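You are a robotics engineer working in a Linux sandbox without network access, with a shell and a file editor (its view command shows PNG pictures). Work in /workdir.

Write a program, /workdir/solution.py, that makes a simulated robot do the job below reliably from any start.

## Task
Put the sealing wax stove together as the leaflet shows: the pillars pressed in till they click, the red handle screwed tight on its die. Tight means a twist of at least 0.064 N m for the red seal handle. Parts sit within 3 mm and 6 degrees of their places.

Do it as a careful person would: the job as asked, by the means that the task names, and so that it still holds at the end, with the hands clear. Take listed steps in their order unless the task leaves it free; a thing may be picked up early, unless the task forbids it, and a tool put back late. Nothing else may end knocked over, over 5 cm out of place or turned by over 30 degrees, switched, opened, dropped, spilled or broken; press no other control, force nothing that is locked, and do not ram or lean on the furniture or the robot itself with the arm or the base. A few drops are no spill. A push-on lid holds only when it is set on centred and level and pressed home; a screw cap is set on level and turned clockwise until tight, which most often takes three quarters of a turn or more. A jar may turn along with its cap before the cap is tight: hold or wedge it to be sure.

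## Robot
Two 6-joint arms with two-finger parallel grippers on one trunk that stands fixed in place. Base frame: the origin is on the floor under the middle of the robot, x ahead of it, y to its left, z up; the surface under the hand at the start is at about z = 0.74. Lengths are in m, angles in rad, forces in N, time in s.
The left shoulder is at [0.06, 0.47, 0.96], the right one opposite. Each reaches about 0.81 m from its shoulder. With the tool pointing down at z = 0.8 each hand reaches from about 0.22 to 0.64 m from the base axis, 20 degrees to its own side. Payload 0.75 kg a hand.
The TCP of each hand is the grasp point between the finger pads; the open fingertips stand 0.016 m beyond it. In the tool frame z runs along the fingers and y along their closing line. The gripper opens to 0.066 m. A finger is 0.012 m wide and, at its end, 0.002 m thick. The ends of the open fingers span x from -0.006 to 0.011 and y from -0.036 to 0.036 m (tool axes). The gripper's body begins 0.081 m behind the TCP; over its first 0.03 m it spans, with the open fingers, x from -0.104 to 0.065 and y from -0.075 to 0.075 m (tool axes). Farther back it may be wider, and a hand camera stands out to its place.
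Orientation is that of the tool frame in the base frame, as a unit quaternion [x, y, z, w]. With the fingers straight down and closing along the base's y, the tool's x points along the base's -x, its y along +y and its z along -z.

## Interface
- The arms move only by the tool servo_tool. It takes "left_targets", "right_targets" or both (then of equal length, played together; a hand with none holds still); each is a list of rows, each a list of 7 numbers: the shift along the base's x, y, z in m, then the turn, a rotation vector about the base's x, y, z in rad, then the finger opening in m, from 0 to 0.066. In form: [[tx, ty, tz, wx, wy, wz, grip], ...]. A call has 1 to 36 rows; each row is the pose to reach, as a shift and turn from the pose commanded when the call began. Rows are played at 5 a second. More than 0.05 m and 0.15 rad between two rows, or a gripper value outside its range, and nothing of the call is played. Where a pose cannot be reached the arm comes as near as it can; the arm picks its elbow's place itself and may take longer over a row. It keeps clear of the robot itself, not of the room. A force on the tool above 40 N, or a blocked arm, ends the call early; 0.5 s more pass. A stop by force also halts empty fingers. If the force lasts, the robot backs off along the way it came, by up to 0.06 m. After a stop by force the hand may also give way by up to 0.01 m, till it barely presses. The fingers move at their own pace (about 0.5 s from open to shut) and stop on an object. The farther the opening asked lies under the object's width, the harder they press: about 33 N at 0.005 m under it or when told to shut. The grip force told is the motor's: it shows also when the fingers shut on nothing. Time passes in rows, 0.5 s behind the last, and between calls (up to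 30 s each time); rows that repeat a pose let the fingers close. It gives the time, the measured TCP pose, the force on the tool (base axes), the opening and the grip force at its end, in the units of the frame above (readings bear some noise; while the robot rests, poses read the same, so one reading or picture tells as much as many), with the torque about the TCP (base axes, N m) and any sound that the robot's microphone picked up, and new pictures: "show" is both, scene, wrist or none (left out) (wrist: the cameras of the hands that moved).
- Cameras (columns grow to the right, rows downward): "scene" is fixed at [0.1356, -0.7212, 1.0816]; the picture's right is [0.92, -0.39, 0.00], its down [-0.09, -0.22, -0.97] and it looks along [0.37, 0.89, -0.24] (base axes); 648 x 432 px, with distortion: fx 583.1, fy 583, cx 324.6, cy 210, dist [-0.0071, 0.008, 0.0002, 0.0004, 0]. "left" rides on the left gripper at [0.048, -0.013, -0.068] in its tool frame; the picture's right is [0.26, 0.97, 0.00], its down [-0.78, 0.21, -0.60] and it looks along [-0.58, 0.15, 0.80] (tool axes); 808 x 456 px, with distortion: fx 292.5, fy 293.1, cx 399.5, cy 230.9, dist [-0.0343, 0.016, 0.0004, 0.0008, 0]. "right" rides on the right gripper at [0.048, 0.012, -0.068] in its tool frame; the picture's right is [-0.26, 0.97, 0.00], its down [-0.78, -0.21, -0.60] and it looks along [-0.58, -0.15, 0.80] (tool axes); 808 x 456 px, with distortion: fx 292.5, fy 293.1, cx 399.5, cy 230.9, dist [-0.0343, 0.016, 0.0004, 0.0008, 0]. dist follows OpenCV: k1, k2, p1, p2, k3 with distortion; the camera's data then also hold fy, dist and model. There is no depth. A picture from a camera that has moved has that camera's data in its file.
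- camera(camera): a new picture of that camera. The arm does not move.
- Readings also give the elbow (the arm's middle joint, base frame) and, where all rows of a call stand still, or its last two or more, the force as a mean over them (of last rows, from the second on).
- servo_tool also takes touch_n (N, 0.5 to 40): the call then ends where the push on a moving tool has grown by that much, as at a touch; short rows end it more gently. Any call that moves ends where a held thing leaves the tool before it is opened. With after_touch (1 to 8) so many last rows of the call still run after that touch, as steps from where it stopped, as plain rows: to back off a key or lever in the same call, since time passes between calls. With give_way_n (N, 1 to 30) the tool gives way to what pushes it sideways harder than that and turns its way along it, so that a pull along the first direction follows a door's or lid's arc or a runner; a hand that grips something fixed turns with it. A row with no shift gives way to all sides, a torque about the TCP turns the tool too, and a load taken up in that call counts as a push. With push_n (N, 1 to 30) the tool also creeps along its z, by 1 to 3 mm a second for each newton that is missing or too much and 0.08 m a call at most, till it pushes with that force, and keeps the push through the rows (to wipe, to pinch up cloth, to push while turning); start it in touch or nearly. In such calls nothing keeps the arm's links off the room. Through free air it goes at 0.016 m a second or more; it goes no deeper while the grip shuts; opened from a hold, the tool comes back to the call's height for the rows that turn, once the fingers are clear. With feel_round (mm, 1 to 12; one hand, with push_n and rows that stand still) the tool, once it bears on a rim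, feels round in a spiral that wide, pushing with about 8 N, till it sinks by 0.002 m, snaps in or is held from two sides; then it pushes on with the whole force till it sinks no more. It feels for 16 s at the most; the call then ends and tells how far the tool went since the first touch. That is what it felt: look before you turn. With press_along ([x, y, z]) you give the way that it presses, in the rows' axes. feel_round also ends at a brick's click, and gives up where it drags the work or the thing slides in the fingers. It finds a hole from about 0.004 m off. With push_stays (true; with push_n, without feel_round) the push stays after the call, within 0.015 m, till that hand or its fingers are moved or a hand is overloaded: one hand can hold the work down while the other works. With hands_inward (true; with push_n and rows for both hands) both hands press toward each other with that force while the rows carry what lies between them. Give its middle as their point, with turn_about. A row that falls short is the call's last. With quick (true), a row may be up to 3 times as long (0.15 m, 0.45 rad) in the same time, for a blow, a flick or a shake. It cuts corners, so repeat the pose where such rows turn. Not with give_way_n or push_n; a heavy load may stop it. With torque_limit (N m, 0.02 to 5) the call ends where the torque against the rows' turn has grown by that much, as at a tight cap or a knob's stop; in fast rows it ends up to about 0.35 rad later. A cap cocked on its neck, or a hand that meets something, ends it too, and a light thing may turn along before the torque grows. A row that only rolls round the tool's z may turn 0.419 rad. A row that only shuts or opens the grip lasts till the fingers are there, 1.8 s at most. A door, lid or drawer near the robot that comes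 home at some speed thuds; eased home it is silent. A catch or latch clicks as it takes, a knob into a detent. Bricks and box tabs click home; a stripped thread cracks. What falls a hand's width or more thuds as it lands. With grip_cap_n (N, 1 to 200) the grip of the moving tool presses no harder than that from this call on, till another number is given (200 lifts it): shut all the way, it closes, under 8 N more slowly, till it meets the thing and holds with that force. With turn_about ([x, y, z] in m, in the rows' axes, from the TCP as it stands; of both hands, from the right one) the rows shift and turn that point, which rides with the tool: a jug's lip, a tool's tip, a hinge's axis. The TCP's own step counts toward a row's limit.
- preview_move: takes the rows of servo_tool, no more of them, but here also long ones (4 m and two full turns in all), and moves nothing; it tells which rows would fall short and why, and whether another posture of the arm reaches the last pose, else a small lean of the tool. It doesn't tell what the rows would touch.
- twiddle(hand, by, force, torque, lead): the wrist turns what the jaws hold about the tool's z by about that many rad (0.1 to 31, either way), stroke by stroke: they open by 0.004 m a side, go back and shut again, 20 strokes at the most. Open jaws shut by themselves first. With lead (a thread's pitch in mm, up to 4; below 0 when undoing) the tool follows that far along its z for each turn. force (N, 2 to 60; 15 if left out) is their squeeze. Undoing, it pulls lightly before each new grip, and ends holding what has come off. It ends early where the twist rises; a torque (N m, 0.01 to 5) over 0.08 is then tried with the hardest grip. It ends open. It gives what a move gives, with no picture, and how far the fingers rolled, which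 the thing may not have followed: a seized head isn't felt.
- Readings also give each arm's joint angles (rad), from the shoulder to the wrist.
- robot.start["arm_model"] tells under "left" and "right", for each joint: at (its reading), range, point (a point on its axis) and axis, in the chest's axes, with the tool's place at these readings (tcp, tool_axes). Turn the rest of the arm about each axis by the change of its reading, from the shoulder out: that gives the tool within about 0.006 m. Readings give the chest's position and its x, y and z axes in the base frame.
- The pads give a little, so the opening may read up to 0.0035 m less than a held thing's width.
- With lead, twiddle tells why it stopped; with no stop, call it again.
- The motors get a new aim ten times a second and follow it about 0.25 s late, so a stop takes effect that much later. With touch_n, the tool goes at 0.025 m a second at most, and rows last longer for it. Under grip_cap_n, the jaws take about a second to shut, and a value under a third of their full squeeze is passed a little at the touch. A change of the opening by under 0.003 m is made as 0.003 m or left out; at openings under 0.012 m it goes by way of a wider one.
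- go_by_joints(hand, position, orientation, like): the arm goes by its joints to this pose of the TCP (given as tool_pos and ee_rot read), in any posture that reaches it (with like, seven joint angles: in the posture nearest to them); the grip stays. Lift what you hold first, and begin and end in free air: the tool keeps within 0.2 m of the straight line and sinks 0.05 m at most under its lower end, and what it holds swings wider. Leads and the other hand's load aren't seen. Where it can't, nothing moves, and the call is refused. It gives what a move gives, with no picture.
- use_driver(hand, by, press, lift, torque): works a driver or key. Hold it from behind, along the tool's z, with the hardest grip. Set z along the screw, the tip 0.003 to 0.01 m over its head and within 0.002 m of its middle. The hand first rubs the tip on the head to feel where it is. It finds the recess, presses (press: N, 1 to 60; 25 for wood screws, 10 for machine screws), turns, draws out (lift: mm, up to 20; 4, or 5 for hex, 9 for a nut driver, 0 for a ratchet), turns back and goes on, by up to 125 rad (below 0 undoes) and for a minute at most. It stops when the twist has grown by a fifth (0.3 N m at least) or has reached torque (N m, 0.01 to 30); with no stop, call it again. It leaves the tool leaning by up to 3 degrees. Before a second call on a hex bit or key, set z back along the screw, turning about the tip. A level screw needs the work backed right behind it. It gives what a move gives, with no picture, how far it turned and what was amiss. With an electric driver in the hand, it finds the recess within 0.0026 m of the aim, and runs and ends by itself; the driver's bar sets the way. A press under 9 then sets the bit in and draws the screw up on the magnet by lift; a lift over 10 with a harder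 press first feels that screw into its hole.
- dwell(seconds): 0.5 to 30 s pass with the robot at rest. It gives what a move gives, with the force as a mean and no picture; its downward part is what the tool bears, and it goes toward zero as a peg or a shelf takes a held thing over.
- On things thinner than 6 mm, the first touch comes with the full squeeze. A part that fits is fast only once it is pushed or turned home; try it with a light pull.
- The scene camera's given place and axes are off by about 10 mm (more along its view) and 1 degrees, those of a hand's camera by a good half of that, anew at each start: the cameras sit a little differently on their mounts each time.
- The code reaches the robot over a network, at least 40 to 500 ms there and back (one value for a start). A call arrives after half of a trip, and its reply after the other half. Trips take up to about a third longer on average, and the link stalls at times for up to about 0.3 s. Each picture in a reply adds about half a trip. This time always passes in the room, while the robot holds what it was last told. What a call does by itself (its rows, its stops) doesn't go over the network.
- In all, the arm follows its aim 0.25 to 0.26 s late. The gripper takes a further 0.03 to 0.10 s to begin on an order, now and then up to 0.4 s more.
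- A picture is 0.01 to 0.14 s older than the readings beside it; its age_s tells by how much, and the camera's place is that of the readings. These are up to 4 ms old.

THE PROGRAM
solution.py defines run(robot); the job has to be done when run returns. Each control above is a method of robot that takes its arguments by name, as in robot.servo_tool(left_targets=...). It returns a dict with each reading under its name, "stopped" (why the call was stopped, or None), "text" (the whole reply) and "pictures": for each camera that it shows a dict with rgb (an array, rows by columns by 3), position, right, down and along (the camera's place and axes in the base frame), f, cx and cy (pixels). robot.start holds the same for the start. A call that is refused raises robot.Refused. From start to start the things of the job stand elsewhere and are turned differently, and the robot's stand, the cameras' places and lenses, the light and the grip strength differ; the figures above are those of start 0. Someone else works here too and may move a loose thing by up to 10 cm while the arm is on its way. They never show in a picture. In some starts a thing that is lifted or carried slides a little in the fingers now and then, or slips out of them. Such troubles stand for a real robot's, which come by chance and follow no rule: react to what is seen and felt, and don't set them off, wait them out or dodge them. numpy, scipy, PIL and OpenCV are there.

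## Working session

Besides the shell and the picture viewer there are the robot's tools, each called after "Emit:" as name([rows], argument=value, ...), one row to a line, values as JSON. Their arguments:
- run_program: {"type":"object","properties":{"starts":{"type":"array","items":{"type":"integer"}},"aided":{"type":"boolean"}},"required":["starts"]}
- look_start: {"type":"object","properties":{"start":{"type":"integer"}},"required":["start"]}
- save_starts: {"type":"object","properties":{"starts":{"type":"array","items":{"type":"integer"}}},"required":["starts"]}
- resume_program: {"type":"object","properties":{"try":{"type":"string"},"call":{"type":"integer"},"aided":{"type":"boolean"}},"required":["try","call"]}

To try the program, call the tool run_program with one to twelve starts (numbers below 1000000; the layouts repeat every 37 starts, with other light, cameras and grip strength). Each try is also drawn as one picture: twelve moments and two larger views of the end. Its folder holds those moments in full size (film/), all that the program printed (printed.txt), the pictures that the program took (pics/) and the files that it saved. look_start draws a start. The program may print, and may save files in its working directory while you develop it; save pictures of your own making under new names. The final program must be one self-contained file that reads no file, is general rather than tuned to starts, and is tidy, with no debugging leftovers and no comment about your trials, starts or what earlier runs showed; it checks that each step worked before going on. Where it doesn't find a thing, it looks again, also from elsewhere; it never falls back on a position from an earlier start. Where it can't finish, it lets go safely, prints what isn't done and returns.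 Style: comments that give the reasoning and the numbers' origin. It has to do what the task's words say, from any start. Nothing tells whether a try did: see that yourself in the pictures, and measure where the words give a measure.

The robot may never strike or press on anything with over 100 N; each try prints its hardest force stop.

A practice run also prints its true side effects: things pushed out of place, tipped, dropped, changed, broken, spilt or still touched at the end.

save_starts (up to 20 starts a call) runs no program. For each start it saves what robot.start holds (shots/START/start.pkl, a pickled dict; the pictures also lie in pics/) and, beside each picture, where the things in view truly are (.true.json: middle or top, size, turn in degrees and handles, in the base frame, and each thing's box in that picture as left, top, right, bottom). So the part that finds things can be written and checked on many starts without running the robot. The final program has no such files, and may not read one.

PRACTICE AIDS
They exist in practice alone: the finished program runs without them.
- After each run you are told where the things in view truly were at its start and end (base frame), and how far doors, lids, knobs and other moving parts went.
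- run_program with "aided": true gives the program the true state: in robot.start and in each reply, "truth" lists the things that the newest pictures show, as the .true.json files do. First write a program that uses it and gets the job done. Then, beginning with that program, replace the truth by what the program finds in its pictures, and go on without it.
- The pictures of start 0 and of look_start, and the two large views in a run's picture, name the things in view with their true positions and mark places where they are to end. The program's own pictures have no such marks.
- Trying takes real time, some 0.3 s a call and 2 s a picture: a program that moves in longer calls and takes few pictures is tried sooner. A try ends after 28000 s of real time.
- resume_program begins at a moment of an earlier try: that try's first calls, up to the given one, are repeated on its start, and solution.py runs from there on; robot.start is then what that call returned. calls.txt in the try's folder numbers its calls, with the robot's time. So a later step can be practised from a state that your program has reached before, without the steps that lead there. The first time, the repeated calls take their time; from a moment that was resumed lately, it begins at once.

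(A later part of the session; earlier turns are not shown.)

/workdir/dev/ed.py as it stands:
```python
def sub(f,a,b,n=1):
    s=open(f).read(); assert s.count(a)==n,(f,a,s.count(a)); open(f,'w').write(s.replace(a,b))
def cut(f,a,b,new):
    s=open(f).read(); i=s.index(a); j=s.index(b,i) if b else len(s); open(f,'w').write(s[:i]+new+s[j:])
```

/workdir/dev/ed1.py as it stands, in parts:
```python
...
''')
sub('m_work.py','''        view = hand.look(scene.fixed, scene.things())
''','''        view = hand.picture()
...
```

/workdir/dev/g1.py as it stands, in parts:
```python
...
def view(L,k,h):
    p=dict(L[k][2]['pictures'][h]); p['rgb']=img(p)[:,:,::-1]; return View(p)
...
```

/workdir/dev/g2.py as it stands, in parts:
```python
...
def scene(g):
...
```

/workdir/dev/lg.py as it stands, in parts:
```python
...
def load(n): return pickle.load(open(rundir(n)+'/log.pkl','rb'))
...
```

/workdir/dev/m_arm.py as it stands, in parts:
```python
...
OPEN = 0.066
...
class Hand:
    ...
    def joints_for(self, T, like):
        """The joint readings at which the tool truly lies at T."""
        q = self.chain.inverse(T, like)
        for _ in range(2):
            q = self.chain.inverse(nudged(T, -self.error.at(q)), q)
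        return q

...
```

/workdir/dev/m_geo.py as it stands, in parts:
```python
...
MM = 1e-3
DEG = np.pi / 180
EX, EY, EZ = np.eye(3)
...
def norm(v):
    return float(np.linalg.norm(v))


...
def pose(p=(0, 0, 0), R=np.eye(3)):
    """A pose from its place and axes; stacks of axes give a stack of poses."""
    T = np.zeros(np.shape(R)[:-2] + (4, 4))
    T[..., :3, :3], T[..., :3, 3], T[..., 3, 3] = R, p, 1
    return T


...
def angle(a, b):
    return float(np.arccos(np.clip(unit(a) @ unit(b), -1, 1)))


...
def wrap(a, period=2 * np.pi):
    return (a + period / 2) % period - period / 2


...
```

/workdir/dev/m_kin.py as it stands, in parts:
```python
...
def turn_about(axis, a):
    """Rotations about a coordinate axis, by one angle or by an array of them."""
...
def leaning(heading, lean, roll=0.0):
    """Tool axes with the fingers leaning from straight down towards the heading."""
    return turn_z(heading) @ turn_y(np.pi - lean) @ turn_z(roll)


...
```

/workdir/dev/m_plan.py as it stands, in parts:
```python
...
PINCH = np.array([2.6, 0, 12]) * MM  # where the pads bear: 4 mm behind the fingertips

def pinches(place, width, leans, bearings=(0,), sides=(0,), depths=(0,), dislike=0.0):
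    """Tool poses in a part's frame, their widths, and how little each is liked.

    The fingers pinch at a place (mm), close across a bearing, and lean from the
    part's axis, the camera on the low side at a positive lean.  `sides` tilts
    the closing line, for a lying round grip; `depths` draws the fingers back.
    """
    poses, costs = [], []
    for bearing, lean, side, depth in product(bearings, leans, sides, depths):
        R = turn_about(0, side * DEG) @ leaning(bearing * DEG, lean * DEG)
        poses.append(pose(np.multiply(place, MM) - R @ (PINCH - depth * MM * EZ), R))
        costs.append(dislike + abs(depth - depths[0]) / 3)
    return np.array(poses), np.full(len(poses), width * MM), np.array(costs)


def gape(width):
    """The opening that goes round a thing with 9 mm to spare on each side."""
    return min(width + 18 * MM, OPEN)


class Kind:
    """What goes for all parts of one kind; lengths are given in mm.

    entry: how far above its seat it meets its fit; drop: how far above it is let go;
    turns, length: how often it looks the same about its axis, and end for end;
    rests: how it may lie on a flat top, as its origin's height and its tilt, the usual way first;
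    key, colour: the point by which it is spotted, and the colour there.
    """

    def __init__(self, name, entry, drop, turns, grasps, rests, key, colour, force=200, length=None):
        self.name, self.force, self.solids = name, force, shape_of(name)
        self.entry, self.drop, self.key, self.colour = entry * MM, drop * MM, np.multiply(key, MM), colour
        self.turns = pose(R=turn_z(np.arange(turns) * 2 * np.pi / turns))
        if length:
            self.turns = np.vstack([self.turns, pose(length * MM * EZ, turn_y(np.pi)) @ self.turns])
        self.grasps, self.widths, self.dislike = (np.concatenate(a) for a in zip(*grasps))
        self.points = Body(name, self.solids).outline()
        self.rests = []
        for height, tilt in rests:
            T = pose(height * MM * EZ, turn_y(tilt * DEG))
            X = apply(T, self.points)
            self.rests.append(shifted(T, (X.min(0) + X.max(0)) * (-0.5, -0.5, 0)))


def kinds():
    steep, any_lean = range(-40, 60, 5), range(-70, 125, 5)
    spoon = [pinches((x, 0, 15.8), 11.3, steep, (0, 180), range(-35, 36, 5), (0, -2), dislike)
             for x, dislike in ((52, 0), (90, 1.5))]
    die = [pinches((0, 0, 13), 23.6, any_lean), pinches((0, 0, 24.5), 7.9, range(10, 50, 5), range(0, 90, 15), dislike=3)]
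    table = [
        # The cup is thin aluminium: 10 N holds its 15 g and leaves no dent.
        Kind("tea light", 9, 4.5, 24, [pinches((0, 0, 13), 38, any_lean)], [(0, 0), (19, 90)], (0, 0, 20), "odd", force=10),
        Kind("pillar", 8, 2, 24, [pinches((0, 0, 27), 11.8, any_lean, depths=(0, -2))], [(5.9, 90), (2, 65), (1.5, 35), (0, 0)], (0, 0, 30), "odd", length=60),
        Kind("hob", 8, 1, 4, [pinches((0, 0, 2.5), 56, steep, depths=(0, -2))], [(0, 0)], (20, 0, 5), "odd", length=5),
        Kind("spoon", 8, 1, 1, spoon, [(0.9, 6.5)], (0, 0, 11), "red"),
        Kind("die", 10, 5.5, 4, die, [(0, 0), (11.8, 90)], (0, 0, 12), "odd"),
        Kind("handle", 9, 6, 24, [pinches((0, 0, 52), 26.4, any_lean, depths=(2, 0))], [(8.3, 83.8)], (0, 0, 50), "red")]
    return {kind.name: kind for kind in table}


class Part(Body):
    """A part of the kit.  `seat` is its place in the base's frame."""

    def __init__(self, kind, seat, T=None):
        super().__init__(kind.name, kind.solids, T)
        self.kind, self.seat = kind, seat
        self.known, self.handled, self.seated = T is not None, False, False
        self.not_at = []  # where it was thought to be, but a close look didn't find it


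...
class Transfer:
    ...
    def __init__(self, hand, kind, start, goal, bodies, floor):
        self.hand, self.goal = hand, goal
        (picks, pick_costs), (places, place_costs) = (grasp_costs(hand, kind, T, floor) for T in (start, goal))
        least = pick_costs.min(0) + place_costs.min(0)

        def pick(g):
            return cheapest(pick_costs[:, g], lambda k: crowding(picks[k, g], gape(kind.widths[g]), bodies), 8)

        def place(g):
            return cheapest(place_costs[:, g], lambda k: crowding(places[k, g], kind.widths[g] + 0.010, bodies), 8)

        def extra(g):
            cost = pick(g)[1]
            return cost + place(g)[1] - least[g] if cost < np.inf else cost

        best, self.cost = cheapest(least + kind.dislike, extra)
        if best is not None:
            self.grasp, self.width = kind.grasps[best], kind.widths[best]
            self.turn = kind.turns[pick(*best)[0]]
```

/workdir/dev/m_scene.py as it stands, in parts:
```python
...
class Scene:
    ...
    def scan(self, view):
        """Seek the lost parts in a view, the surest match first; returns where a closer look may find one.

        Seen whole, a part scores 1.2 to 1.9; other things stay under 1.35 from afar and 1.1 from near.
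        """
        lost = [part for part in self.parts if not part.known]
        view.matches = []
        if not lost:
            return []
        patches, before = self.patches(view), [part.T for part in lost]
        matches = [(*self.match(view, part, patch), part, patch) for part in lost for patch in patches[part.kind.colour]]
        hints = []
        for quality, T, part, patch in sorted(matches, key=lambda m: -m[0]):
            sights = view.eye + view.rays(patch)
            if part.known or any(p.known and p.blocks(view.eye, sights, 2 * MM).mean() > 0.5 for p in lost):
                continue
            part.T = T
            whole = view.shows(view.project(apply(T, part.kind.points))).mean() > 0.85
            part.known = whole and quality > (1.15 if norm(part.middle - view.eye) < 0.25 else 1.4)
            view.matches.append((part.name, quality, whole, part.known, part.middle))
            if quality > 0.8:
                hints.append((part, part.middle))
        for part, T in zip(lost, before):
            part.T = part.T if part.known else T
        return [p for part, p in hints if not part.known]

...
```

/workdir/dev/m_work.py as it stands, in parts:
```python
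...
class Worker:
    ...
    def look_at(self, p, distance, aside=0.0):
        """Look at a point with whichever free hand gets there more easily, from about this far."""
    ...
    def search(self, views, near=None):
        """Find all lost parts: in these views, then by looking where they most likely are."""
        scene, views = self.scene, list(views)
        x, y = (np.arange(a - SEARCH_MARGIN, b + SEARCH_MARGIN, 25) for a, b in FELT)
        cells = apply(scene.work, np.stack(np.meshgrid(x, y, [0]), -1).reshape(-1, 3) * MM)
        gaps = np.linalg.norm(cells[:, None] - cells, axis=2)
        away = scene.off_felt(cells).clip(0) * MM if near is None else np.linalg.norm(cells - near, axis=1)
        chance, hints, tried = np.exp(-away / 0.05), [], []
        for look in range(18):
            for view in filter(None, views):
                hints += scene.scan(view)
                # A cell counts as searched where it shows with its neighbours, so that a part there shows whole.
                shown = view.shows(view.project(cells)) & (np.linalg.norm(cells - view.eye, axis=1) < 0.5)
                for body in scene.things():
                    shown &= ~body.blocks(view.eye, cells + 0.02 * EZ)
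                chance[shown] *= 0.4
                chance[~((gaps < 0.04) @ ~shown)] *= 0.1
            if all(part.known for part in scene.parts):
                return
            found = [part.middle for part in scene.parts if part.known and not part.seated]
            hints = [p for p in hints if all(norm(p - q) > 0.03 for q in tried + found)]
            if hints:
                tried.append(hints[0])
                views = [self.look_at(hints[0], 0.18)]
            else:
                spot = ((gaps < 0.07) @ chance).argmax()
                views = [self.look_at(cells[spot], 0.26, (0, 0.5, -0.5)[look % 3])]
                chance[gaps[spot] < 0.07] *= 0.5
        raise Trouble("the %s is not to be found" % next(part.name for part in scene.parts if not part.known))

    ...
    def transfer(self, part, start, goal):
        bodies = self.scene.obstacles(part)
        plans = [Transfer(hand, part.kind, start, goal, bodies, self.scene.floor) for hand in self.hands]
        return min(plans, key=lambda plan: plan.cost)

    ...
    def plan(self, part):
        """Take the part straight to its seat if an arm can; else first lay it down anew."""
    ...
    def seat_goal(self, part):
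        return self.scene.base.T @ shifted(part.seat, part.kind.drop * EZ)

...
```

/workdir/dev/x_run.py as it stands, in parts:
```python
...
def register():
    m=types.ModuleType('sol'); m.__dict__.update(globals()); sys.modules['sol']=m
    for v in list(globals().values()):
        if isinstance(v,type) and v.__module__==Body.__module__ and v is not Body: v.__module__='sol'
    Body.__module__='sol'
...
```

```bash
cd /workdir/dev; python - <<'E'
from ed import *
sub('m_scene.py','''            part.known = whole and quality > (1.15 if norm(part.middle - view.eye) < 0.25 else 1.4)
''','''            part.known = whole and quality > np.interp(norm(part.middle - view.eye), (0.22, 0.3, 0.42, 0.5), (1.15, 1.4, 1.4, 2))
''')
sub('m_scene.py','hints.append((part, part.middle))','hints.append((quality, part, part.middle))')
sub('m_scene.py','return [p for part, p in hints if not part.known]','return hints')
sub('m_work.py','''            found = [part.middle for part in scene.parts if part.known and not part.seated]
            hints = [p for p in hints if all(norm(p - q) > 0.03 for q in tried + found)]
            if hints:
                tried.append(hints[0])
                views = [self.look_at(hints[0], 0.18)]
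''','''            done = tried + [part.middle for part in scene.parts if part.known and not part.seated]
            hints = [(quality, part, p) for quality, part, p in hints
                     if not part.known and all(norm(p - q) > 0.03 for q in done)]
            if hints and look % 3 < 2:
                tried.append(max(hints, key=lambda hint: hint[0])[2])
                views = [self.look_at(tried[-1], 0.18)]
''')
sub('m_work.py','(0, 0.5, -0.5)[look % 3])]','(0, 0.5, 0, -0.5)[look % 4])]')
E
cat > p3.py <<'E'
from x_run import *
import glob
register()
def world(s,run='01[4-9]'):
    w=pickle.load(open(sorted(glob.glob(f'/workdir/runs/{run}_start{s}/ck_*.pkl'))[0],'rb'))[0]; K=kinds()
    for p in w.scene.parts: p.kind=K[p.name]
    return w
def table(w,only=None):
    sc=w.scene; out=''
    for p in sc.parts:
        if (only is None and p.name not in ('pillar','hob')) or p.name==only:
            t0=time.time()
            try:
                pl,d=w.plan(p); out+=' %s:%s%.1f/%d'%(p.name[:3],pl.hand.name[0],pl.cost,angle(pl.grasp[:3,2],-EZ)/DEG)
                if not d: q=w.transfer(p,pl.goal,w.seat_goal(p)); out+='>%s%.1f/%d'%(q.hand.name[0],q.cost,angle(q.grasp[:3,2],-EZ)/DEG)
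            except Trouble as e: out+=' %s:NONE'%p.name[:3]
            out+='(%.0fs)'%(time.time()-t0)
        T=p.T; p.T=sc.base.T@p.seat
    return out,T
if __name__=='__main__':
  for s in sys.argv[1:]:
    w=world(s); out,T=table(w); d=T[:3,3]+.05*T[:3,2]-w.hands[1].chain.shoulder
    print(s,out,'| handle r %.2f dir %.0f'%(norm(d[:2]),wrap(np.arctan2(T[1,2],T[0,2])-np.arctan2(d[1],d[0]))/DEG),flush=True)
E
(python p3.py 0 4 12 15 17 19 & python p3.py 22 24 26 30 33 35; wait) 2>&1 | sort -n
```

```text
0  tea:l0.8/15(0s) spo:r0.5/29>l0.3/19(1s) die:r1.2/25(0s) han:r1.4/119>r1.8/50(3s) | handle r 0.57 dir 62
4  tea:l0.6/15(0s) spo:l0.9/40(0s) die:r2.3/50(0s) han:NONE(0s) | handle r 0.71 dir 62
12  tea:l0.6/19(0s) spo:l1.4/40(0s) die:r1.1/25(0s) han:r1.8/40(0s) | handle r 0.67 dir 149
15  tea:l0.2/9(0s) spo:r2.4/40(0s) die:r0.5/15(0s) han:r0.3/115>l2.2/54(1s) | handle r 0.64 dir 30
17  tea:l0.5/19(0s) spo:r0.2/15>l1.3/35(2s) die:r0.9/25(0s) han:r3.5/70>r1.7/35(5s) | handle r 0.64 dir 111
19  tea:l0.3/9(0s) spo:r0.1/15>l0.2/19(1s) die:r1.1/25(0s) han:r2.6/115>l2.0/54(3s) | handle r 0.67 dir -43
22  tea:l0.3/15(0s) spo:r1.1/35(0s) die:r0.4/15(0s) han:NONE(2s) | handle r 0.68 dir -84
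24  tea:l0.6/9(0s) spo:r2.5/40(0s) die:r0.5/15(0s) han:r1.7/29(0s) | handle r 0.64 dir 122
26  tea:l0.7/9(0s) spo:r3.9/38(0s) die:r1.2/25(0s) han:r2.3/54(0s) | handle r 0.56 dir 175
30  tea:l0.3/9(0s) spo:r1.4/45(0s) die:r0.4/15(0s) han:r2.0/44(0s) | handle r 0.66 dir 144
33  tea:l0.7/19(0s) spo:r2.2/36>l1.9/50(1s) die:r4.0/40(0s) han:NONE(2s) | handle r 0.68 dir -89
35  tea:l0.5/9(0s) spo:r2.6/40(0s) die:r1.7/40(0s) han:r1.7/29(0s) | handle r 0.49 dir -155
```

```bash
cd /workdir/dev; python - <<'E'
from ed import *
cut('m_plan.py','def pinches(','class Kind:','''def pinches(place, width, leans, bearings=(0,), sides=(0,), depths=(0,), spare=9, dislike=0.0):
    """Tool poses in a part's frame, with the width, the opening to go round it, and how little each is liked.

    The fingers pinch at a place (mm), close across a bearing, and lean from the
    part's axis, the camera on the low side at a positive lean.  `sides` tilts
    the closing line, for a lying round grip; `depths` sends the fingers deeper.
    """
    poses, costs = [], []
    for bearing, lean, side, depth in product(bearings, leans, sides, depths):
        R = turn_about(0, side * DEG) @ leaning(bearing * DEG, lean * DEG)
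        poses.append(pose(np.multiply(place, MM) - R @ (PINCH - depth * MM * EZ), R))
        costs.append(dislike + abs(depth - depths[0]) / 3)
    ones = np.ones(len(poses))
    return np.array(poses), ones * width * MM, ones * min((width + 2 * spare) * MM, OPEN), np.array(costs)


''')
sub('m_plan.py','self.grasps, self.widths, self.dislike =','self.grasps, self.widths, self.gapes, self.dislike =')
cut('m_plan.py','def kinds():','class Part(','''def kinds():
    """Each kind has its usual pinches, and less liked ones that need less room, for awkward places."""
    steep, any_lean, coarse = range(-40, 60, 5), range(-70, 125, 5), range(-70, 125, 10)
    tea_light = [pinches((0, 0, 13), 38, any_lean), pinches((0, 0, 15), 38, coarse, depths=(-1,), spare=5, dislike=2)]
    pillar = [pinches((0, 0, 27), 11.8, any_lean, depths=(0, -2)), pinches((0, 0, 40), 11.8, coarse, depths=(-2,), spare=4, dislike=2)]
    hob = [pinches((0, 0, 2.5), 56, steep, depths=(0, -2)), pinches((0, 0, 5), 56, steep, depths=(-2,), dislike=2)]
    spoon = [pinches((x, 0, 15.8), 11.3, steep, (0, 180), range(-35, 36, 5), (0, -2), dislike=dislike)
             for x, dislike in ((52, 0), (90, 1.5))]
    die = [pinches((0, 0, 13), 23.6, any_lean), pinches((0, 0, 14), 23.6, any_lean, depths=(-1,), spare=5, dislike=1.5),
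           pinches((0, 0, 24.5), 7.9, range(10, 50, 5), range(0, 90, 15), dislike=3)]
    handle = [pinches((0, 0, 52), 26.4, any_lean, depths=(2, 0)),
              pinches((0, 0, 52), 26.4, coarse, (0, 5, 10), depths=(-1, -3), spare=4.5, dislike=1.5)]
    table = [
        # The cup is thin aluminium: 10 N holds its 15 g and leaves no dent.
        Kind("tea light", 9, 4.5, 24, tea_light, [(0, 0), (19, 90)], (0, 0, 20), "odd", force=10),
        Kind("pillar", 8, 2, 24, pillar, [(5.9, 90), (2, 65), (1.5, 35), (0, 0)], (0, 0, 30), "odd", length=60),
        Kind("hob", 8, 1, 4, hob, [(0, 0)], (20, 0, 5), "odd", length=5),
        Kind("spoon", 8, 1, 1, spoon, [(0.9, 6.5)], (0, 0, 11), "red"),
        Kind("die", 10, 5.5, 4, die, [(0, 0), (11.8, 90)], (0, 0, 12), "odd"),
        Kind("handle", 9, 6, 24, handle, [(8.3, 83.8)], (0, 0, 50), "red")]
    return {kind.name: kind for kind in table}


''')
sub('m_plan.py','gape(kind.widths[g]), bodies)','kind.gapes[g], bodies)')
sub('m_plan.py','self.grasp, self.width = kind.grasps[best], kind.widths[best]','self.grasp, self.width, self.gape = kind.grasps[best], kind.widths[best], kind.gapes[best]')
sub('p3.py',"out+=' %s:%s%.1f/%d'%(p.name[:3],pl.hand.name[0],pl.cost,angle(pl.grasp[:3,2],-EZ)/DEG)","out+=' %s:%s%.1f/%d'%(p.name[:3],pl.hand.name[0],pl.cost,angle(pl.grasp[:3,2],-EZ)/DEG); P=p.T@pl.turn@pl.grasp; out+='[s%.0f b%.2f g%.0f]'%(np.arcsin(P[2,1])/DEG,pl.hand.joints_for(P,np.zeros(6))[2]-pl.hand.chain.crank,(pl.gape-pl.width)/MM)")
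sub('p3.py',"out,T=table(w);","out,T=table(w,os.environ.get('ONLY'));")
E
export ONLY=handle; (python p3.py 4 17 19 & python p3.py 22 33 15; wait) 2>&1 | sort -n
```

```text
4  han:r4.7/100[s-29 b0.30 g9]>l1.8/45(3s) | handle r 0.71 dir 62
15  han:r0.3/115[s-1 b0.72 g18]>l2.2/54(1s) | handle r 0.64 dir 30
17  han:r3.8/50[s-11 b0.61 g9](0s) | handle r 0.64 dir 111
19  han:r2.6/115[s14 b0.54 g18]>l2.0/54(4s) | handle r 0.67 dir -43
22  han:r5.0/90[s25 b0.48 g9]>r1.7/54(4s) | handle r 0.68 dir -84
33  han:r4.7/70[s-27 b0.36 g9]>r1.7/50(3s) | handle r 0.68 dir -89
```

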